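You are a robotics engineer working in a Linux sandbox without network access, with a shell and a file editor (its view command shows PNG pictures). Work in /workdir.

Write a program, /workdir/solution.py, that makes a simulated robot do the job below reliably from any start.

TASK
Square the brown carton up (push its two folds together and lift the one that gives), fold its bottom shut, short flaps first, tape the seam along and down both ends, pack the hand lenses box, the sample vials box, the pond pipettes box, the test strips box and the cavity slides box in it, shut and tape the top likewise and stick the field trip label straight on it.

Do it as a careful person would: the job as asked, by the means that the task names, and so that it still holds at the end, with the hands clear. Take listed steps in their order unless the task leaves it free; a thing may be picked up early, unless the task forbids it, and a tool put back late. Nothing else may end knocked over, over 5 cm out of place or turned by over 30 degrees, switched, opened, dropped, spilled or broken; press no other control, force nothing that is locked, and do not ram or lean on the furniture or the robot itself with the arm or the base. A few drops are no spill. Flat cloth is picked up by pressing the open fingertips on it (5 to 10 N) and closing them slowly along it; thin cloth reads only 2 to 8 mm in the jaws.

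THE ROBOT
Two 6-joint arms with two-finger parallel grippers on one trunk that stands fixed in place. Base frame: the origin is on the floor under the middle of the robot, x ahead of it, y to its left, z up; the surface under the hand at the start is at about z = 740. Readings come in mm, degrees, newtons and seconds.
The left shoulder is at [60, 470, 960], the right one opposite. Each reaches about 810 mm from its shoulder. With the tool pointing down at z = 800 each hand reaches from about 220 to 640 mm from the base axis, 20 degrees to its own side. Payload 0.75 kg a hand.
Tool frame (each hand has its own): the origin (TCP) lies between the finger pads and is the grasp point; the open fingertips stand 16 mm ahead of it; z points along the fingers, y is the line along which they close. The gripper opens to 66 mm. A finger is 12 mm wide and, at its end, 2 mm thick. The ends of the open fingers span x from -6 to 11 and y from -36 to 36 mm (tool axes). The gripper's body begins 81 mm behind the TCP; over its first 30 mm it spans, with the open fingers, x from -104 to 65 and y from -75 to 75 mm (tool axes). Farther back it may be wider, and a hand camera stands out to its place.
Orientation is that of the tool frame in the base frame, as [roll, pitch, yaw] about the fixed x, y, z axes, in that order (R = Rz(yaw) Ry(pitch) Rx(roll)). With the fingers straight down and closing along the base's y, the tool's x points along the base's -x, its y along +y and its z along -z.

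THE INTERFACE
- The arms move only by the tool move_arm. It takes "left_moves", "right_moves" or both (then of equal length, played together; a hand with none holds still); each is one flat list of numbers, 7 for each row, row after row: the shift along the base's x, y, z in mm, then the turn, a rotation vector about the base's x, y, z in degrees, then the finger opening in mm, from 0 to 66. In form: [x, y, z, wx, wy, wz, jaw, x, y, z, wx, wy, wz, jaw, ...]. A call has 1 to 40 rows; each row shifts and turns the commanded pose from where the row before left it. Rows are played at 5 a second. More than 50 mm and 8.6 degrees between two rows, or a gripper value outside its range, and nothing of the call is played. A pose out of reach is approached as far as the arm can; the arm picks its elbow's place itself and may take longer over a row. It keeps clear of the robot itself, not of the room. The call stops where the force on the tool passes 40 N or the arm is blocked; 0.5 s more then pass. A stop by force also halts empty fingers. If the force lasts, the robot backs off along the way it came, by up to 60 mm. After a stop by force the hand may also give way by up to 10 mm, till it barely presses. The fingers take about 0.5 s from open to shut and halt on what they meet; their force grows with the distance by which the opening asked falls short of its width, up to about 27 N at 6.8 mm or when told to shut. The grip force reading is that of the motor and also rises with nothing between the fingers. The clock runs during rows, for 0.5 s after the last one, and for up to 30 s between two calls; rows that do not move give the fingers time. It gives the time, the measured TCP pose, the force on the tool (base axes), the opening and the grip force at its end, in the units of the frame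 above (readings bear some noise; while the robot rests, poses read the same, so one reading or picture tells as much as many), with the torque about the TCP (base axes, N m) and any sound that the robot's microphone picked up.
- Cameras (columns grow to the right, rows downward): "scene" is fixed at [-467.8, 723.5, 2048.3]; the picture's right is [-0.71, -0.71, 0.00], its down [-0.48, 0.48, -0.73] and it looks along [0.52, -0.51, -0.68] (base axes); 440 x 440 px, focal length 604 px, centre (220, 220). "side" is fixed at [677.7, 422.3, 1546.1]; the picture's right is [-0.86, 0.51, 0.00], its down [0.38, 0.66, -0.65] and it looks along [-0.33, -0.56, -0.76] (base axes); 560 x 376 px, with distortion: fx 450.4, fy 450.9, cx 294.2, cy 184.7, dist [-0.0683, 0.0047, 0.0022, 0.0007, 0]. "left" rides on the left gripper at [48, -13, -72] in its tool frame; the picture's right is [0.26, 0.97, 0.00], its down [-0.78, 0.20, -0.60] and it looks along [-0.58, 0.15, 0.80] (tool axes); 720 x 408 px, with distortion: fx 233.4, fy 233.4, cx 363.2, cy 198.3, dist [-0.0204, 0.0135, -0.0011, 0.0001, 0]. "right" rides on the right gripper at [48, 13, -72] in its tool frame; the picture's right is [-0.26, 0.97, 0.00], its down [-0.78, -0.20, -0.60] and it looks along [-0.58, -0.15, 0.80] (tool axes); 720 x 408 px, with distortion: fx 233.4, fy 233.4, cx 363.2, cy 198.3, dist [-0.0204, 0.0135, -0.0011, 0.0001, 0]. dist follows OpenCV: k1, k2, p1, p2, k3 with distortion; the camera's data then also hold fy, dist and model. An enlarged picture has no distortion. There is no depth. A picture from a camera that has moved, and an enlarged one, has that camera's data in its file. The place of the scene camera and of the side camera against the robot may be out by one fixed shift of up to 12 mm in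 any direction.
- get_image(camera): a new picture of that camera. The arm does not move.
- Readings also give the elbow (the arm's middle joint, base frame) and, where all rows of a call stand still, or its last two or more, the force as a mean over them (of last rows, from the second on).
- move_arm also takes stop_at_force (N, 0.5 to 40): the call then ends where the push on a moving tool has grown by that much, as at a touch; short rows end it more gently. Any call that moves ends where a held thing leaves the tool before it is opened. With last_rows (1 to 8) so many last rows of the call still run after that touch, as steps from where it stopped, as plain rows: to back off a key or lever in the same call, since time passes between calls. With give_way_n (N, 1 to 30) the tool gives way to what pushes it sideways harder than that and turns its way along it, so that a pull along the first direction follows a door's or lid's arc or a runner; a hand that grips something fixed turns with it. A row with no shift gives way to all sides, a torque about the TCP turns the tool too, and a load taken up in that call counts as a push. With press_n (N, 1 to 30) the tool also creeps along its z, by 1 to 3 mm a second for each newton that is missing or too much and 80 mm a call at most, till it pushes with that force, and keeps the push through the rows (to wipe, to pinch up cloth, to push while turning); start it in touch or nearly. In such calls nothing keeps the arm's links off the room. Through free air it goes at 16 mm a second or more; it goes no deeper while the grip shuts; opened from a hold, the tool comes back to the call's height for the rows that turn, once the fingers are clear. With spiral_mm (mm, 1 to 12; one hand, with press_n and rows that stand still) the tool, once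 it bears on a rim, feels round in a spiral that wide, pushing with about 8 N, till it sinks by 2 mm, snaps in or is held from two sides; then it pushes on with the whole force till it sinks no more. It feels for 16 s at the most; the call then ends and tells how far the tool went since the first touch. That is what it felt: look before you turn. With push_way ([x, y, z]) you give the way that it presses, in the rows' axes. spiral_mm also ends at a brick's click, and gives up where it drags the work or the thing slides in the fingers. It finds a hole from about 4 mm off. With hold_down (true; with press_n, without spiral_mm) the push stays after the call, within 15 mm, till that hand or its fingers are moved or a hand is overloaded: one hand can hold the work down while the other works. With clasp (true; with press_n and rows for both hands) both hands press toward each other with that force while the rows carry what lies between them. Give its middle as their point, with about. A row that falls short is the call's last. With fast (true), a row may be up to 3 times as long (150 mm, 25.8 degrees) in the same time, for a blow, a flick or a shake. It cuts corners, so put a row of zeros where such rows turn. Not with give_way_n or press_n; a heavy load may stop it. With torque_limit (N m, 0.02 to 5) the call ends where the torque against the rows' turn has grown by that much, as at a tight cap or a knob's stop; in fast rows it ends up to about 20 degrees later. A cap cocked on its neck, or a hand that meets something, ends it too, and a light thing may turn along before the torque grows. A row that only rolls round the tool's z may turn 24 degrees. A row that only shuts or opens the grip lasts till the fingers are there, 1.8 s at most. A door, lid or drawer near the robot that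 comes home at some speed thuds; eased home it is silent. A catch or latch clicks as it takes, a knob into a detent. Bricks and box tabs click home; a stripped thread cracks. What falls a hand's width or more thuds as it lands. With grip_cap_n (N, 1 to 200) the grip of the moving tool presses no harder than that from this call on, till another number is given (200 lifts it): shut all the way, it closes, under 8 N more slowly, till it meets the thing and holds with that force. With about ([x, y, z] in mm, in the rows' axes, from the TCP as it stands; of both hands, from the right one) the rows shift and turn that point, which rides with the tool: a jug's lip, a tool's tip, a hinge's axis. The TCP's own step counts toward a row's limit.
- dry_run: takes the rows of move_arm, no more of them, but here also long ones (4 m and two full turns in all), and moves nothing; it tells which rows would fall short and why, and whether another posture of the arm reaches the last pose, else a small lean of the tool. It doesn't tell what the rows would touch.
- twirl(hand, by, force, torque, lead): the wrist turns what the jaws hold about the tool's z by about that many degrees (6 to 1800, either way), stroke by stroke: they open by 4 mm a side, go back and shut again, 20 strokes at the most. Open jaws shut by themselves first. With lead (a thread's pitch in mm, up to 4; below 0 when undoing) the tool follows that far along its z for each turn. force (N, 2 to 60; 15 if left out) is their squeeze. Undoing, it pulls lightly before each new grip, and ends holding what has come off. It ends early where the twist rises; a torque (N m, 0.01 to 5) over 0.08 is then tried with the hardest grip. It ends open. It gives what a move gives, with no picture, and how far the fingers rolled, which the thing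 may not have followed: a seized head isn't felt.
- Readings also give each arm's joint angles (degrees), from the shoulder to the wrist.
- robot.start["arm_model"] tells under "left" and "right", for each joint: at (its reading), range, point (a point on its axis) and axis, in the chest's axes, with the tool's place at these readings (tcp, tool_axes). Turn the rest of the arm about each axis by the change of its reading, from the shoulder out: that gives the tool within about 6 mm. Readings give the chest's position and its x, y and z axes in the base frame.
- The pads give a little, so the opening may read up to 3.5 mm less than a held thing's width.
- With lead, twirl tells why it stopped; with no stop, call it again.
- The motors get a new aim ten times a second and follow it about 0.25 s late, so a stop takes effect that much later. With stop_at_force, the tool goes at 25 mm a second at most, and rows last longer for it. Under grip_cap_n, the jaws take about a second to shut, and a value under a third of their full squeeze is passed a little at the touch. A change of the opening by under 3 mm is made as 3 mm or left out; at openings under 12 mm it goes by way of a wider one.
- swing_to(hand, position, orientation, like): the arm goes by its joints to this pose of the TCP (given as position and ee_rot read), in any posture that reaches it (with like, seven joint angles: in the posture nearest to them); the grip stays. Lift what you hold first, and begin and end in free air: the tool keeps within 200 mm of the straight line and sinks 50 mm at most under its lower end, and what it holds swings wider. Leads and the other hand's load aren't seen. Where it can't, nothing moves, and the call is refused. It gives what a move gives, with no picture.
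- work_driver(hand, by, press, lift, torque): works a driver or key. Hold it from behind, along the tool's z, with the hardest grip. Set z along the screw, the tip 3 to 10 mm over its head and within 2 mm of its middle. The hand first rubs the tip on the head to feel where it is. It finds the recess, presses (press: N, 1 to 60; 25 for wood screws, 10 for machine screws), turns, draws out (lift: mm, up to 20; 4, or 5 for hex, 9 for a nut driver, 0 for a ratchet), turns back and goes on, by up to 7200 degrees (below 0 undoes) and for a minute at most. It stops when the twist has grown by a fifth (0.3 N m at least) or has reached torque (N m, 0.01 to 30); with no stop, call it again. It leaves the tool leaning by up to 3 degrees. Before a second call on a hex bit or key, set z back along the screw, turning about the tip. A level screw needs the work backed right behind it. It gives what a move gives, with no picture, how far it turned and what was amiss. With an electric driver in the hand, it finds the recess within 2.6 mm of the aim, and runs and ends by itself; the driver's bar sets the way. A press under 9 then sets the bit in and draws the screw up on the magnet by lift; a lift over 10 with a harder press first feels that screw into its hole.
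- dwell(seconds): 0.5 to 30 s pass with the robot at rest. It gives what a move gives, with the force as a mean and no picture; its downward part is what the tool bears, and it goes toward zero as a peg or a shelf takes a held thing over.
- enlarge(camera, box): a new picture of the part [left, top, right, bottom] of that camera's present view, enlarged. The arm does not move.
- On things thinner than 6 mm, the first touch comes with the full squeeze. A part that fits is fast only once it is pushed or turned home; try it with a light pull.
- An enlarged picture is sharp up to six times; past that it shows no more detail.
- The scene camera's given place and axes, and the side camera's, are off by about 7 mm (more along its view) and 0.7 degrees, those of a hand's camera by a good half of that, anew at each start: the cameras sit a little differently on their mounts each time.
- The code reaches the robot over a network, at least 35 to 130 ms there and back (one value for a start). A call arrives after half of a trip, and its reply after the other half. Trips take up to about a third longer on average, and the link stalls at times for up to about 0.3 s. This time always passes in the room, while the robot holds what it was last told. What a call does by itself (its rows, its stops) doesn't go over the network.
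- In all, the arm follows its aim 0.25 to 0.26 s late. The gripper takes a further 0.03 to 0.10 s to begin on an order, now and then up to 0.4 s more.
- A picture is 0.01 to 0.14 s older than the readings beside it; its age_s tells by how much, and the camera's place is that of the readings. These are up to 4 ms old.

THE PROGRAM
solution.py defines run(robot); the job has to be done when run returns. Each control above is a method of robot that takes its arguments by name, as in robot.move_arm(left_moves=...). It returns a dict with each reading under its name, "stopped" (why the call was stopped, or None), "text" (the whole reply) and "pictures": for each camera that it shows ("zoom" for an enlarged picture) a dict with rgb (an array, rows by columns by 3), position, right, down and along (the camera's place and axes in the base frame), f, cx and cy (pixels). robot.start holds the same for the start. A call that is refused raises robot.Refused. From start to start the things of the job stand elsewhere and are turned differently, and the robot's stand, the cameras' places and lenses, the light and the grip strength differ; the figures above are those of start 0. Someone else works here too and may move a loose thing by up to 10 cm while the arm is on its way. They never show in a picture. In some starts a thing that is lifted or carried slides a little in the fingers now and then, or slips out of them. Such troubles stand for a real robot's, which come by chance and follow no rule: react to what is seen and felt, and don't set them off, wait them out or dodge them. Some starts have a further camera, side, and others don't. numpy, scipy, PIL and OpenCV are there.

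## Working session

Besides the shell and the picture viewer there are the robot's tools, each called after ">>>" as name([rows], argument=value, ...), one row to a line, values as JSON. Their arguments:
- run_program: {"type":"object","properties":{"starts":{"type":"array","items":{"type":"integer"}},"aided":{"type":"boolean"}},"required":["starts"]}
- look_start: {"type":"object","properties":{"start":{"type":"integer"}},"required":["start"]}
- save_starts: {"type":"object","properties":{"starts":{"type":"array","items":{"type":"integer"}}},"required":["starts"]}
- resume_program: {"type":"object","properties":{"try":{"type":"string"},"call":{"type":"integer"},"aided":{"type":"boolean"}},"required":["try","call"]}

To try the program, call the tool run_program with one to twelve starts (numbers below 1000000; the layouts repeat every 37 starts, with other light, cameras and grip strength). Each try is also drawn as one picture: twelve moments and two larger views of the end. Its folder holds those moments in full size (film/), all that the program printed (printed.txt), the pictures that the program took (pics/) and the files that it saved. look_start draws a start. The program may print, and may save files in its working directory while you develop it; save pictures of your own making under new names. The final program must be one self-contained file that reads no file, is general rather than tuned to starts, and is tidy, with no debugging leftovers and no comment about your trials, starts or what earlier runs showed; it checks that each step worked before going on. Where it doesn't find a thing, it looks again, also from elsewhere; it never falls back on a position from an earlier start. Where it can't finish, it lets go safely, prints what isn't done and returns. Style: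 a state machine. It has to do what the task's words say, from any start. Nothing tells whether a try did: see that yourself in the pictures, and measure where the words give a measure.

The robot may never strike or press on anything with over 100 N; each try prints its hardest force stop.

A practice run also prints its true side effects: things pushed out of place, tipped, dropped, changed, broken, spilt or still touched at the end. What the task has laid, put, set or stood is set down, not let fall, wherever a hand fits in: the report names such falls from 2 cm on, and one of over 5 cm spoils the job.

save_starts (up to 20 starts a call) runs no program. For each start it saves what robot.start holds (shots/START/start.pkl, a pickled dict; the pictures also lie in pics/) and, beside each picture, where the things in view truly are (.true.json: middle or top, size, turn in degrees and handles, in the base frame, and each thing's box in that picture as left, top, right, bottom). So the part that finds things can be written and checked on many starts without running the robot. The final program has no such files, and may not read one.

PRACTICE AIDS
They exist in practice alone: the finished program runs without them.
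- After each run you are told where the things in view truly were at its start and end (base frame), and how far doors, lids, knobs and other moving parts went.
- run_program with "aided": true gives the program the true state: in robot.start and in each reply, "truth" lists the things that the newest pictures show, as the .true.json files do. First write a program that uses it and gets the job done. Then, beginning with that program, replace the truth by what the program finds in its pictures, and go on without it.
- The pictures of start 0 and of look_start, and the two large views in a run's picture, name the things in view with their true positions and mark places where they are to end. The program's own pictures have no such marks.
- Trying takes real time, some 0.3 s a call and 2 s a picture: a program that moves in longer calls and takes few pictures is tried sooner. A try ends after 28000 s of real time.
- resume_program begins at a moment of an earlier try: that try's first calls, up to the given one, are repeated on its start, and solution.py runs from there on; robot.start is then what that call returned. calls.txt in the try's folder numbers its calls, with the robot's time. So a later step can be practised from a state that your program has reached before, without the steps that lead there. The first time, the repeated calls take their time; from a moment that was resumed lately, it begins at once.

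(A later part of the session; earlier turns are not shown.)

```bash
cd /workdir && cat src/head.py src/kin.py src/rig.py
```

```text
import itertools

import cv2
import numpy as np
from scipy.spatial.transform import Rotation

X, Y, Z = np.eye(3)
SIDE = {"left": -1.0, "right": 1.0}
SHOULDER = {"left": np.array([60.0, 470.0, 960.0]), "right": np.array([60.0, -470.0, 960.0])}
UPPER_ARM, FOREARM, HAND = np.array([59.55, 0.0, 300.0]), 300.0, 199.8
JOINT_LOW = np.array([-175.0, -104.0, 2.0, -175.0, -105.0, -175.0])
JOINT_HIGH = np.array([175.0, 70.0, 178.0, 175.0, 126.0, 175.0])


def vec(*values):
    return np.array(values, float)


def unit(v):
    return np.asarray(v, float) / np.linalg.norm(v)


def rot(axis, degrees):
    return from_rotvec(unit(axis) * degrees)


def rotvec(matrix):
    return np.degrees(Rotation.from_matrix(matrix).as_rotvec())


def from_rotvec(degrees):
    return cv2.Rodrigues(np.radians(np.asarray(degrees, float)))[0]


def pose(matrix=None, position=(0, 0, 0)):
    T = np.eye(4)
    if matrix is not None:
        T[:3, :3] = matrix
    T[:3, 3] = position
    return T


def apply(T, points):
    return np.asarray(points, float) @ T[:3, :3].T + T[:3, 3]


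def inverse(T):
    return pose(T[:3, :3].T, -T[:3, :3].T @ T[:3, 3])


def frame(z, x=None, y=None):
    """Axes with the given z and with x (or y) as near as can be to the given one."""
    z = unit(z)
    if x is None:
        x = np.cross(y, z)
    x = unit(x - z * np.dot(x, z))
    return np.column_stack([x, np.cross(z, x), z])


def heading(yaw, dip=0.0):
    a, d = np.radians(yaw), np.radians(dip)
    return vec(np.cos(a) * np.cos(d), np.sin(a) * np.cos(d), -np.sin(d))


def wrap(degrees, period=360.0):
    return (degrees + period / 2) % period - period / 2


def forward(hand, q):
    """Tool pose, elbow and wrist for six joint angles."""
    s = SIDE[hand]
    R = rot(Z, s * q[0]) @ rot(Y, q[1])
    elbow = SHOULDER[hand] + R @ UPPER_ARM
    R = R @ rot(Y, q[2])
    wrist = elbow + R[:, 2] * FOREARM
    R = R @ rot(Z, s * q[3]) @ rot(Y, q[4]) @ rot(Z, s * q[5])
    return pose(R, wrist + R[:, 2] * HAND), elbow, wrist


def postures(hand, T):
    """The joint angles, elbow up, that give this tool pose, whatever the joints' ranges."""
    s = SIDE[hand]
    w = T[:3, 3] - T[:3, 2] * HAND - SHOULDER[hand]
    upper, span = np.linalg.norm(UPPER_ARM), np.linalg.norm(w)
    c = (span ** 2 - upper ** 2 - FOREARM ** 2) / (2 * upper * FOREARM)
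    if abs(c) >= 1:
        return []
    bend = np.arccos(c)
    offset = np.arctan2(UPPER_ARM[0], UPPER_ARM[2])
    lean = np.arctan2(np.hypot(w[0], w[1]), w[2]) - np.arctan2(FOREARM * np.sin(bend), upper + FOREARM * c)
    q0, q1, q2 = np.degrees([np.arctan2(w[1], w[0]), lean - offset, bend + offset])
    M = (rot(Z, q0) @ rot(Y, q1 + q2)).T @ T[:3, :3]
    found = []
    for k in (1, -1):
        q4 = np.degrees(np.arctan2(k * np.hypot(M[0, 2], M[1, 2]), M[2, 2]))
        q3 = np.degrees(np.arctan2(k * M[1, 2], k * M[0, 2]))
        q5 = np.degrees(np.arctan2(k * M[2, 1], -k * M[2, 0]))
        found.append(vec(s * q0, q1, q2, s * q3, q4, s * q5))
    return found


def joint_margin(q):
    return min(np.min(q - JOINT_LOW), np.min(JOINT_HIGH - q), q[2] - 26.0, q[4] - 6.0)


def nearest_posture(hand, T, like):
    """The joint angles for T that go on from the angles `like`, or None if T is too far."""
    found = [like + wrap(q - like) for q in postures(hand, T)]
    return min(found, key=lambda q: np.abs(q - like).sum()) if found else None


def blend(A, B, t):
    turn = from_rotvec(rotvec(B[:3, :3] @ A[:3, :3].T) * t)
    return pose(turn @ A[:3, :3], A[:3, 3] * (1 - t) + B[:3, 3] * t)


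def gap(A, B):
    """Distance (mm) and angle (degrees) between two poses."""
    return np.linalg.norm(B[:3, 3] - A[:3, 3]), np.linalg.norm(rotvec(B[:3, :3] @ A[:3, :3].T))


def shifted(T, by):
    return pose(T[:3, :3], T[:3, 3] + by)


def aimed(yaw, dip=90.0, roll=0.0):
    """Tool axes that head `yaw` and dip below level; with no roll the hand camera is underneath."""
    return frame(heading(yaw, dip), x=-heading(yaw, dip - 90)) @ rot(Z, roll)


def placed(axes, point, at):
    """The pose with these axes that has its own `point` at the place `at`."""
    return pose(axes, np.asarray(at, float) - axes @ np.asarray(point, float))


def yaw_of(T):
    return np.degrees(np.arctan2(T[1, 0], T[0, 0]))


def bearing(hand, point):
    """The heading from a shoulder to a point."""
    x, y = point[:2] - SHOULDER[hand][:2]
    return np.degrees(np.arctan2(y, x))


def follow(hand, poses, q):
    """Joint angles through a list of poses, going on from q; None if one is too far."""
    track = []
    for T in poses:
        q = nearest_posture(hand, T, q)
        if q is None:
            return None
        track.append(q)
    return track


def best_posture(hand, poses):
    """The joint angles for the first of these poses, and the degrees that the joints keep to spare through all."""
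    fine = poses[:1] + [blend(A, B, t) for A, B in zip(poses, poses[1:]) for t in (0.5, 1.0)]
    found = postures(hand, poses[0])
    track = follow(hand, fine, found[0]) if found else None
    return (found[0], min(map(joint_margin, track))) if track else (None, -np.inf)


def sag(hand, q):
    """How far each joint hangs below its command under the arm's own weight (degrees)."""
    T, elbow, wrist = forward(hand, q)
    s, top = SIDE[hand], SHOULDER[hand]
    across, forearm = rot(Z, s * q[0])[:, 1], unit(wrist - elbow)
    masses = [(0.8, top + 0.7 * (elbow - top)), (0.73, elbow + 187 * forearm), (0.67, wrist + 82 * T[:3, 2])]

    def torque(axis, point, first):
        return sum(axis @ np.cross(at - point, -0.00981 * mass * Z) for mass, at in masses[first:])

    pitch = rot(forearm, s * q[3]) @ across
    return vec(0, 0.13 * torque(across, top, 0), 0.14 * torque(across, elbow, 1),
               0.7 * torque(s * forearm, wrist, 2), 0.2 * torque(pitch, wrist, 2), 0)


GIVE = vec(0.72, 0.21, 0.18, 0.7, 0.3, 1.0)


def loaded(hand, T, *pushes):
    """The pose to command so that the soft arm stands at T while it exerts these forces, each at its point."""
    found = postures(hand, T)
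    if not found:
        return T
    q = found[0]
    nudged = [forward(hand, q + d)[0] @ inverse(T) for d in np.eye(6) * 0.01]
    torques = sum(np.array([np.dot(apply(N, point) - point, force) for N in nudged]) for force, point in pushes)
    return forward(hand, q + GIVE * np.degrees(torques) / 10)[0]


HANDS = ("left", "right")
OPEN, SHUT = 66.0, 0.0
TIP = 16.0
TABLE = 740.0
LONGEST_ROW = 47.0, 8.2
FRICTION = vec(0.14, 0.75, 0.35, 0.22, 0.2, 0.17)


class Trouble(Exception):
    """A step has not worked."""


class Arm:
    """One arm: what its motors read, and where it truly is once its offsets are known."""

    def __init__(self, hand, reply):
        self.hand = hand
        self.offsets = np.zeros(6)
        self.mount = np.eye(4)
        self.jaw = OPEN
        self.update(reply)
        self.restart()

    def update(self, reply):
        turn = Rotation.from_euler("xyz", reply[self.hand + "_ee_rot"], degrees=True).as_matrix()
        self.read = pose(turn, reply[self.hand + "_position"])
        rough = np.delete(np.array(reply[self.hand + "_joint angles"], float), 2)
        fine = nearest_posture(self.hand, self.read, rough)
        self.read_joints = fine if fine is not None and np.abs(fine - rough).max() < 0.3 else rough
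        self.force = np.array(reply[self.hand + "_force"], float)
        self.width = reply[self.hand + "_grip_width"]
        self.squeeze = reply[self.hand + "_gripper_force"]

    def restart(self):
        """Takes the place where the arm stands as its command."""
        self.lead = np.zeros(6)
        self.aim = self.read_joints.copy()
        self.sent = self.aim - sag(self.hand, self.aim)

    @property
    def joints(self):
        return self.read_joints + self.offsets

    @property
    def pose(self):
        return forward(self.hand, self.joints)[0]

    @property
    def goal_joints(self):
        return self.aim + self.offsets

    @property
    def goal(self):
        return forward(self.hand, self.goal_joints)[0]


class Rig:
    """The robot, moved in true poses."""

    def __init__(self, robot):
        self.robot = robot
        self.arms = {hand: Arm(hand, robot.start) for hand in HANDS}
        self.left, self.right = self.arms["left"], self.arms["right"]

    def call(self, name, **arguments):
        reply = getattr(self.robot, name)(**arguments)
        if "left_position" in reply:
            for arm in self.arms.values():
                arm.update(reply)
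        return reply

    def play(self, tracks, **options):
        """Plays lists of joint angles, as the motors count them. Tells why it stopped, if it did."""
        arms, rows = [self.arms[hand] for hand in tracks], []
        last = np.array([arm.sent for arm in arms])
        for ends in map(np.array, zip(*tracks.values())):
            gaps = [gap(forward(hand, a)[0], forward(hand, b)[0]) for hand, a, b in zip(tracks, last, ends)]
            rows += list(np.linspace(last, ends, 2 + int(np.max(np.array(gaps) / LONGEST_ROW)))[1:])
            last = ends
        for first in range(0, len(rows), 40):
            moves = {hand + "_moves": [] for hand in tracks}
            for row in rows[first:first + 40]:
                for arm, q in zip(arms, row):
                    A, B = forward(arm.hand, arm.sent)[0], forward(arm.hand, q)[0]
                    step = *(B[:3, 3] - A[:3, 3]), *rotvec(B[:3, :3] @ A[:3, :3].T), arm.jaw
                    moves[arm.hand + "_moves"] += map(float, step)
                    arm.sent = q
            reply = self.call("move_arm", **moves, **options)
            why = reply["stopped"] or next((str(v) for key, v in reply.items() if "out of reach" in key), None)
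            if why:
                for arm in arms:
                    arm.restart()
                return why
        return None

    def drive(self, tracks, hold=0, **options):
        """Plays lists of true joint angles, each joint commanded ahead by what its friction costs."""
        sent = {}
        for hand, track in tracks.items():
            arm, rows = self.arms[hand], []
            last = arm.goal_joints
            for q in track + [track[-1]] * hold:
                arm.lead = np.clip(arm.lead + 2 * (q - last), -FRICTION, FRICTION)
                arm.aim, last = q - arm.offsets, q
                rows.append(arm.aim - sag(hand, q) + arm.lead)
            sent[hand] = rows
        return self.play(sent, **options)

    def move(self, left=None, right=None, step=30.0, turn=6.0, jaw=None, hold=0, **options):
        """Straight moves through a pose or a list of poses for each hand, in steps of so many mm and degrees a row."""
        paths = {hand: [p] if isinstance(p, np.ndarray) else list(p)
                 for hand, p in zip(HANDS, (left, right)) if p is not None}
        for hand, opening in (jaw or {}).items():
            self.arms[hand].jaw = float(opening)
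            paths.setdefault(hand, [self.arms[hand].goal])
        tracks = {hand: [self.arms[hand].goal_joints] for hand in paths}
        at = {hand: self.arms[hand].goal for hand in paths}
        for leg in range(max(len(path) for path in paths.values())):
            to = {hand: path[min(leg, len(path) - 1)] for hand, path in paths.items()}
            gaps = np.array([gap(at[hand], to[hand]) for hand in paths]) / (step, turn)
            count = max(1, int(np.ceil(gaps.max() - 1e-6)))
            for hand, track in tracks.items():
                for k in range(1, count + 1):
                    q = nearest_posture(hand, blend(at[hand], to[hand], k / count), track[-1])
                    if q is None or np.any(q < JOINT_LOW - 3) or np.any(q > JOINT_HIGH + 3):
                        raise Trouble(f"the {hand} arm cannot reach {to[hand][:3, 3].round()}")
                    track.append(q)
            at = to
        return self.drive({hand: track[1:] for hand, track in tracks.items()}, hold, **options)

    def sweep(self, hand, way, jaw=None):
        """Moves one arm by its joints through a list of true postures."""
        arm, track = self.arms[hand], []
        if jaw is not None:
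            arm.jaw = float(jaw)
        for a, b in zip([arm.goal_joints] + way, way):
            poses = [forward(hand, q)[0] for q in np.linspace(a, b, 13)]
            gaps = np.array([gap(A, B) for A, B in zip(poses, poses[1:])]) / (38.0, 6.5)
            count = int(np.ceil(max(12 * gaps.max(), np.abs(b - a).max() / 9.0, 1)))
            track += list(np.linspace(a, b, count + 1)[1:])
        return self.drive({hand: track})

    def settle(self, *hands, tries=2, within=1.0):
        """Works off what the hands still lack of their goals."""
        for _ in range(tries):
            tracks = {}
            for hand in hands:
                arm = self.arms[hand]
                if gap(arm.pose, arm.goal)[0] > within:
                    lack = np.clip(arm.goal_joints - arm.joints, -1.5, 1.5)
                    arm.lead = arm.lead + lack
                    tracks[hand] = [arm.sent + lack]
            if not tracks:
                return
            self.play(tracks)

    def grip(self, hand, opening, rows=3, **options):
        arm = self.arms[hand]
        arm.jaw = float(opening)
        self.play({hand: [arm.sent] * rows}, **options)
        return arm.width

    def look(self, hand, box=None):
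        if box is None:
            picture = self.call("get_image", camera=hand)["pictures"][hand]
        else:
            picture = self.call("enlarge", camera=hand, box=[int(v) for v in box])["pictures"]["zoom"]
        return View(picture, self.arms.get(hand))
```

```bash
cd /workdir && cat src/view.py src/room.py src/model.py src/moves.py
```

```text
class View:
    """A picture and the place of its camera."""

    def __init__(self, picture, arm=None):
        self.rgb = np.ascontiguousarray(picture["rgb"])
        self.height, self.width = self.rgb.shape[:2]
        self.f, self.centre = float(picture["f"]), vec(picture["cx"], picture["cy"])
        self.dist = np.array(picture.get("dist", np.zeros(5)), float)
        axes = np.column_stack([picture["right"], picture["down"], picture["along"]])
        self.place = pose(Rotation.from_matrix(axes).as_matrix(), picture["position"])
        self.hand = arm.hand if arm else None
        if arm:
            self.read_joints, self.jaw = arm.read_joints.copy(), arm.width
            self.on_tool = inverse(arm.read) @ self.place
            self.correct(arm.offsets, arm.mount)

    def correct(self, offsets, mount):
        self.tool = forward(self.hand, self.read_joints + offsets)[0]
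        self.place = self.tool @ self.on_tool @ mount

    @property
    def eye(self):
        return self.place[:3, 3]

    def project(self, points):
        """Pixels of these points; those behind the camera land far outside the picture."""
        c = (np.asarray(points, float) - self.eye) @ self.place[:3, :3]
        n = c[..., :2] / np.maximum(c[..., 2:], 1.0)
        u, v = n[..., 0], n[..., 1]
        r = np.minimum(u * u + v * v, 6.0)
        k1, k2, p1, p2 = self.dist[:4]
        g = 1 + k1 * r + k2 * r * r
        n = np.stack([u * g + 2 * p1 * u * v + p2 * (r + 2 * u * u), v * g + p1 * (r + 2 * v * v) + 2 * p2 * u * v], -1)
        return np.where(c[..., 2:] > 1.0, n * self.f + self.centre - PIXEL_MIDDLE, -1e4)

    def local_rays(self, pixels):
        n = (np.asarray(pixels, float).reshape(-1, 2) + PIXEL_MIDDLE - self.centre) / self.f
        n = cv2.undistortPoints(n[:, None], np.eye(3), self.dist)[:, 0]
        rays = np.column_stack([n, np.ones(len(n))])
        return rays / np.linalg.norm(rays, axis=1, keepdims=True)

    def rays(self, pixels):
        return self.local_rays(pixels) @ self.place[:3, :3].T

    def at_height(self, pixels, z):
        rays = self.rays(pixels)
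        return self.eye + rays * ((z - self.eye[2]) / rays[:, 2])[:, None]

    def sees(self, pixels, border=1):
        u, v = pixels[..., 0], pixels[..., 1]
        return (u >= border) & (v >= border) & (u <= self.width - 1 - border) & (v <= self.height - 1 - border)


PIXEL_MIDDLE = 0.5


def sample(image, pixels):
    """Bilinear values of an image at an array of pixels."""
    flat = np.asarray(pixels, np.float32).reshape(-1, 2)
    padded = np.zeros((-(-len(flat) // 1024) * 1024 or 1024, 2), np.float32)
    padded[:len(flat)] = flat
    grid = padded.reshape(-1, 1024, 2)
    values = cv2.remap(image, grid[..., 0], grid[..., 1], cv2.INTER_LINEAR, borderMode=cv2.BORDER_REPLICATE)
    return values.reshape(-1, *image.shape[2:])[:len(flat)].reshape(*np.shape(pixels)[:-1], *image.shape[2:])


def match_views(views):
    """Rays of the same spots in pairs of hand pictures: the two views' numbers and the two rays."""
    sift = cv2.SIFT_create(1500, contrastThreshold=0.015)
    spots = []
    for view in views:
        own = [v.rgb.mean(2) for v in views if v.hand == view.hand]
        fingers = (np.percentile(own, 85, axis=0) < 125).astype(np.uint8)
        free = 255 * (1 - cv2.dilate(fingers, np.ones((15, 15), np.uint8)))
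        points, looks = sift.detectAndCompute(cv2.cvtColor(view.rgb, cv2.COLOR_RGB2GRAY), free)
        if len(points) < 12:
            spots.append(None)
            continue
        spots.append((view.local_rays([p.pt for p in points]), np.sqrt(looks / looks.sum(1, keepdims=True))))
    pairs = []
    for i, j in itertools.combinations(range(len(views)), 2):
        if spots[i] is None or spots[j] is None:
            continue
        likeness = spots[i][1] @ spots[j][1].T
        rows, best = np.arange(len(likeness)), likeness.argmax(1)
        second, first = np.partition(likeness, -2, axis=1)[:, -2:].T
        keep = (1 - first < 0.64 * (1 - second)) & (likeness.argmax(0)[best] == rows)
        a, b = spots[i][0][keep], spots[j][0][best[keep]]
        across = np.cross(a @ views[i].place[:3, :3].T, b @ views[j].place[:3, :3].T)
        keep = np.abs(across @ unit(views[i].eye - views[j].eye)) < 0.2
        a, b = a[keep], b[keep]
        if len(a) < 12:
            continue
        _, keep = cv2.findEssentialMat(a[:, :2] / a[:, 2:], b[:, :2] / b[:, 2:], np.eye(3), cv2.RANSAC, 0.999, 1 / 233)
        if keep is not None and keep.sum() >= 12:
            keep = np.flatnonzero(keep)[:120]
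            pairs.append((np.full(len(keep), i), np.full(len(keep), j), a[keep], b[keep]))
    if not pairs:
        raise Trouble("the hand cameras show nothing to calibrate on")
    return [np.concatenate(part) for part in zip(*pairs)]


def calibrate(rig, views):
    """Finds each arm's joint offsets and camera mount, as those that make its pictures agree."""
    first, second, rays_a, rays_b = match_views(views)
    spread = np.tile([2, 0.6, 0.6, 3, 3, 3, 0.3, 0.3, 0.3, 3, 3, 3], 2)

    def adopt(p):
        for arm, values in zip(rig.arms.values(), p.reshape(2, 12)):
            arm.offsets, arm.mount = values[:6].copy(), pose(from_rotvec(values[6:9]), values[9:])
        for view in views:
            view.correct(rig.arms[view.hand].offsets, rig.arms[view.hand].mount)

    def misses(p):
        adopt(p)
        places = np.array([view.place for view in views])
        a = np.einsum("nij,nj->ni", places[first, :3, :3], rays_a)
        b = np.einsum("nij,nj->ni", places[second, :3, :3], rays_b)
        base = places[first, :3, 3] - places[second, :3, 3]
        ca, cb = np.cross(base, a), np.cross(base, b)
        return views[0].f * (ca * b).sum(1) / np.sqrt((ca * ca).sum(1) + (cb * cb).sum(1))

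    p = np.zeros(24)
    for scale in (20, 10, 10, 5, 3, 2, 1, 1, 0.6, 0.6, 0.5):
        r = misses(p)
        weight = (1 + (r / scale) ** 2) ** -0.75 / max(scale, 1.5)
        J = np.column_stack([(misses(p + d) - r) / 1e-3 * weight for d in np.eye(24) * 1e-3])
        p -= np.linalg.solve(J.T @ J + np.diag(spread ** -2.0), J.T @ (r * weight) + p / spread ** 2)
    return np.abs(misses(p))


def block(T, low, high):
    """An obstacle: the box between two corners in the frame T."""
    low, high = np.asarray(low, float), np.asarray(high, float)
    return inverse(T @ pose(None, (low + high) / 2)), (high - low) / 2


def skin(low, high, spacing=30.0):
    """Points on the faces of a box."""
    axes = [np.linspace(a, b, int(np.ceil((b - a) / spacing)) + 1) for a, b in zip(low, high)]
    points = np.array(list(itertools.product(*axes)))
    return points[(np.isclose(points, low) | np.isclose(points, high)).any(1)]


def clearance(points, blocks):
    """The least distance from the points to the obstacles; below zero inside one."""
    least = np.inf
    for into, half in blocks:
        d = np.abs(apply(into, points)) - half
        least = min(least, (np.linalg.norm(np.maximum(d, 0), axis=-1) + np.minimum(d.max(-1), 0)).min())
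    return least


HAND_PARTS = [((-35, -70, -105), (35, 70, -72)), ((35, -30, -85), (65, 30, -58)),
              ((-110, -25, -135), (-55, 25, -92)), ((-35, -35, -230), (35, 35, -105))]
HAND_SKIN = np.vstack([skin(*part) for part in HAND_PARTS])
FIXTURES = [block(np.eye(4), (-500, -1200, 0), (1200, 1200, TABLE)),
            block(np.eye(4), (-300, -700, 0), (170, 700, 830))]


def hand_skin(jaw):
    """Points on a hand, in its tool frame."""
    depth = np.array([0.0, 12.0, 25.0, 45.0, 70.0])
    fingers = [(x, side * y, TIP - d) for d in depth for side in (-1, 1)
               for x in (-0.38 * d, 10 + 0.3 * d) for y in (jaw / 2, jaw / 2 + 1 + min(0.44 * d, 27))]
    return np.vstack([fingers, HAND_SKIN])


def forearm(hand, q):
    _, elbow, wrist = forward(hand, q)
    return pose(frame(wrist - elbow, x=np.cross(Z, wrist - SHOULDER[hand])), elbow)


FOREARM_PART = (-28, -28, -30), (28, 28, FOREARM)
FOREARM_SKIN = skin(*FOREARM_PART, spacing=60.0)


def arm_skin(hand, q, on_tool):
    return np.vstack([apply(forward(hand, q)[0], on_tool), apply(forearm(hand, q), FOREARM_SKIN)])


def arm_blocks(hand, q, jaw):
    T = forward(hand, q)[0]
    fingers = (-20, -jaw / 2 - 20, -72), (28, jaw / 2 + 20, TIP)
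    return [block(T, *part) for part in HAND_PARTS + [fingers]] + [block(forearm(hand, q), *FOREARM_PART)]


def find_way(hand, start, end, on_tool, blocks):
    """Postures to pass through from one to another so that the arm keeps clear of the obstacles."""
    def spare(q):
        return clearance(arm_skin(hand, q, on_tool), blocks)

    def raised(q, by):
        return np.clip(q - vec(0, by, 0, 0, 0, 0), JOINT_LOW + 20, JOINT_HIGH)

    def worst(way):
        least = np.inf
        for a, b in zip(way, way[1:]):
            count = 2 + int(np.abs((b - a) * (1, 1, 0.8, 0.5, 0.5, 0.25)).max() / 4)
            least = min(least, *map(spare, np.linspace(a, b, count)[1:]))
        return least

    needed = min(20.0, spare(start) - 2, spare(end) - 2)
    ways = [[start, end]]
    for by in (10, 22, 36):
        ways += [[start, raised((start + end) / 2, by), end], [start, raised(start, by), raised(end, by), end]]
    ways += [[start, raised(start, by), raised(PARKED[hand], by), raised(end, by), end] for by in (0, 15, 30)]
    scores = []
    for way in ways:
        scores.append(worst(way))
        if scores[-1] >= needed:
            return way[1:]
    if max(scores) < min(needed, 5.0):
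        raise Trouble(f"the {hand} hand has no free way")
    return ways[int(np.argmax(scores))][1:]


PARKED = {"left": vec(15, -30, 115, 0, 80, 0), "right": vec(-5, -30, 115, 0, 80, 0)}


WALL, FLAP, CARD = 91.0, 70.0, 4.0
LONG, SHORT = 210.0, 140.0
BOXES = {"hand lenses": vec(86, 52, 32), "sample vials": vec(80, 54, 34), "pond pipettes": vec(104, 38, 28),
         "test strips": vec(78, 40, 26), "cavity slides": vec(82, 32, 22)}
GUN_PARTS = [((-153, -30, -14), (-15, -6, 14)), ((-16, -50, -29), (93, 63, 29)), ((90, -63, -29), (154, -10, 29))]
GUN_SKIN = np.vstack([skin(*part) for part in GUN_PARTS])
GUN_GRIP, GUN_ROLLER, GUN_NOSE = vec(-78, -18, 0), vec(142, -51, 1), vec(154, 0, -29)
GUN_MASS_AT, GUN_WEIGHT, ROLLER_RADIUS = vec(15, -5, 0), 4.5, 12.0
FINGERTIP = vec(5, 0, 16.5)
PINCH = vec(5, 0, 12)
MAT = TABLE + 1.0
SIDES = ("front", "right", "back", "left")


class Carton:
    """The carton: u runs along its front wall, v toward its top flaps, w toward its back wall."""

    ROLL = {"lying": 0.0, "bottom up": -90.0, "upright": 90.0}

    def __init__(self, stance, x, y, yaw, opening=90.0, bottom=(0, 0, 0, 0), top=(0, 0, 0, 0)):
        self.stance, self.x, self.y, self.yaw, self.opening = stance, x, y, yaw, opening
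        self.flaps = {"bottom": np.array(bottom, float), "top": np.array(top, float)}

    def but(self, **changes):
        return Carton(**{**dict(stance=self.stance, x=self.x, y=self.y, yaw=self.yaw, opening=self.opening),
                         **self.flaps, **changes})

    @property
    def pose(self):
        """The frame in the middle of the four walls."""
        height = {"lying": CARD + SHORT / 2 * np.sin(np.radians(self.opening)),
                  "bottom up": WALL / 2 + FLAP + 2, "upright": WALL / 2 + 2}[self.stance]
        return pose(rot(Z, self.yaw) @ rot(X, self.ROLL[self.stance]), (self.x, self.y, MAT + height))

    @property
    def rim(self):
        """The level frame between the hinges of the upper long flaps: x along the seam, y away from the robot."""
        return pose(rot(Z, self.yaw), self.pose[:3, 3] + Z * WALL / 2)

    @property
    def foot(self):
        """The level frame under the middle of the front wall of the lying carton."""
        return pose(rot(Z, self.yaw), vec(self.x, self.y, MAT)) @ pose(None, -X * self.slant[0] / 2)

    @property
    def slant(self):
        return rot(Y, -self.opening) @ X * SHORT

    def panels(self):
        """Each wall and flap by name, as a frame and two corners of a box in it."""
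        corner, C, panels = -(X * LONG + self.slant) / 2, self.pose, {}
        for k, (side, edge) in enumerate(zip(SIDES, (X * LONG, self.slant, -X * LONG, -self.slant))):
            along, half = unit(edge), np.linalg.norm(edge) / 2
            W = C @ pose(np.column_stack([along, Y, np.cross(along, Y)]), corner + edge / 2)
            reach = WALL / 2 - CARD * (k % 2)
            panels[side] = W, (-half, -reach, -CARD), (half, reach, 0)
            for end, sign in (("bottom", -1), ("top", 1)):
                hinge = W @ pose(rot(X, sign * self.flaps[end][k]), (0, sign * reach, -CARD / 2))
                panels[side, end] = (hinge, (3 - half, min(0, sign * FLAP), -CARD / 2),
                                     (half - 3, max(0, sign * FLAP), CARD / 2))
            corner = corner + edge
        return panels

    def corners(self):
        return np.vstack([apply(T, list(itertools.product(*zip(low, high)))) for T, low, high in self.panels().values()])

    def hull(self):
        inside = apply(inverse(self.pose), self.corners())
        return block(self.pose, inside.min(0), inside.max(0))


SITE = dict(x=322.0, y=-162.0, yaw=-90.0)


def pushing(hand, T, force, point=FINGERTIP):
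    """The command with which the hand stands at T and exerts this force at a point of its tool frame."""
    return loaded(hand, T, (np.asarray(force, float), apply(T, point)))


def chisel(hand, F, u, z, force=(0, 0, 0)):
    """A fingertip set against a fold of the lying carton, whose foot frame is F."""
    axes, tip = (aimed(0, 55, -90), FINGERTIP) if hand == "left" else (aimed(180, 55, 90), FINGERTIP - Y * OPEN / 2)
    return pushing(hand, F @ placed(axes, tip, (u, -25, z)), F[:3, :3] @ force, tip)


def raised_fold(F, angle, push=0.0, bend=0.0, off=0.0):
    """The right fingertip in the fold that gives, at this angle of the end wall, pushing toward the other fold."""
    out, onward = rot(Y, -angle) @ X, rot(Y, -angle) @ Z
    u, _, z = vec(LONG / 2, 0, CARD) + out * (SHORT + off)
    toward = -unit(X * LONG + out * SHORT) if not bend else -out
    return chisel("right", F, u, z, toward * push + onward * bend)


def clasp(hand, C, grip, dip=0.0, force=0.0, off=0.0):
    """Both fingertips on an end wall of the carton, whose middle frame is C; grip is their place and roll."""
    v, w, roll = grip
    inward = -SIDE[hand] * X
    axes = rot(Z, SIDE[hand] * dip) @ frame(inward, x=Y * roll)
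    T = C @ placed(axes, FINGERTIP, vec(0, v, w) - inward * (LONG / 2 + CARD + off))
    return pushing(hand, T, C[:3, :3] @ inward * force)


def on_flap_top(B, angle, radius=50.0):
    """The right jaws round the free edge of the upper left short flap; B is the rim frame."""
    return B @ pose(rot(Y, angle), (-LONG / 2 - 2, 0, -CARD)) @ placed(frame(-Z, x=-Y), FINGERTIP, (0, 0, radius))


def on_left_flap(B, angle, off=0.0, force=0.0):
    """The left fingertips on the outer face of the upper left short flap."""
    flap = rot(Y, angle)
    at = vec(-LONG / 2 - 2, 0, -CARD) + flap @ vec(-2 - off, 0, 46)
    axes = aimed(0, np.interp(angle, [-50, 0, 90], [15, 25, 42]))
    return pushing("left", B @ placed(axes, FINGERTIP, at), B[:3, :3] @ flap @ X * force)


def wedge(B, u, z, force=(0, 0, 0)):
    """The open right fingers, upright between the short flaps, with the right tip at this place."""
    tip = FINGERTIP - Y * OPEN / 2
    return pushing("right", B @ placed(rot(X, -10) @ frame(-Z, x=-Y), tip, (u, 19, z)), B[:3, :3] @ force, tip)


def on_right_flap(B, angle, off=0.0, force=0.0):
    """The right tip of the wedge on the upper right short flap: on its free edge while that leans outward."""
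    flap = rot(Y, -angle)
    point = vec(2 + off, 0, FLAP if angle < 0 else FLAP - 18)
    u, _, z = vec(LONG / 2 + 2, 0, -CARD - 18 * (angle < 0)) + flap @ point
    return wedge(B, u, z, rot(Y, -max(angle, 0)) @ X * -force)


def on_near_flap(B, angle, off=0.0, force=0.0):
    """The edge of the left fingers on the outer face of the near long flap."""
    flap, edge = rot(X, -angle), FINGERTIP + 5 * X
    at = vec(0, -SHORT / 2 - 2, 0) + flap @ vec(-50, -2 - off, 58)
    return pushing("left", B @ placed(frame(heading(0, 45), x=Y), edge, at), B[:3, :3] @ flap @ Y * force, edge)


def on_far_flap(B, angle, u=84.0, radius=52.0):
    """The right jaws round the side edge of the far long flap."""
    return B @ pose(rot(X, angle), (0, SHORT / 2 + 2, 0)) @ placed(aimed(180, 15, 180), FINGERTIP, (u, 0, radius))


def holding_down(B, w, z=0.0, force=(0, 0, 0)):
    """The shut left fingers, lying flat on the shut flaps: across the seam, or beside it."""
    u, yaw = (-2, 70) if w > 0 else (-25, 28)
    return pushing("left", B @ placed(aimed(yaw, 26, 90), FINGERTIP, (u, w, CARD / 2 + 1 + z)), B[:3, :3] @ force)


def gun_in_hand(swing, pitch=0.0):
    """The gun's pose in the tool frame: with a swing of -90 as it is picked up, with none along the fingers."""
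    return pose(rot(Y, 90 + swing), PINCH) @ placed(frame(-Z, x=-X) @ rot(Z, pitch), GUN_GRIP + (0, 0, -12), (0, 0, 0))


def swing_of(hold):
    return np.degrees(np.arctan2(hold[0, 0], hold[2, 0]))


def gun_on_seam(B, u, z, rake):
    """The gun with its roller's middle at this place in the plane of the seam and its handle `rake` above level."""
    return B @ placed(frame(Y, x=rot(Y, -rake) @ -X), GUN_ROLLER, (u, 0, z))


def carrying_gun(G, hold, force=(0, 0, 0)):
    """The command that has the gun at G while its roller exerts this force; the gun gives a little in the jaws."""
    roller, middle, pivot = apply(G, [GUN_ROLLER, GUN_MASS_AT, GUN_GRIP])
    torque = G[:3, 2] @ (np.cross(roller - pivot, -np.asarray(force)) + np.cross(middle - pivot, -GUN_WEIGHT * Z)) / 1000
    pitch = np.sign(torque) * np.interp(abs(torque), [0, 0.5, 0.8, 2.0], [0, 2.3, 7.0, 8.0])
    T = G @ pose(None, GUN_GRIP) @ pose(rot(Z, -pitch)) @ pose(None, -GUN_GRIP) @ inverse(hold)
    return loaded("right", T, (GUN_WEIGHT * Z, middle), (np.asarray(force, float), roller))


def lifting_gun(G, angle):
    """The upright right hand on the handle of the gun that lies at G, raised about its nose by this angle."""
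    T = G @ inverse(gun_in_hand(-90))
    pinch = apply(inverse(G) @ T, PINCH)
    return placed(T[:3, :3], PINCH, apply(G @ pose(rot(Y, angle), GUN_NOSE), pinch - GUN_NOSE))
```

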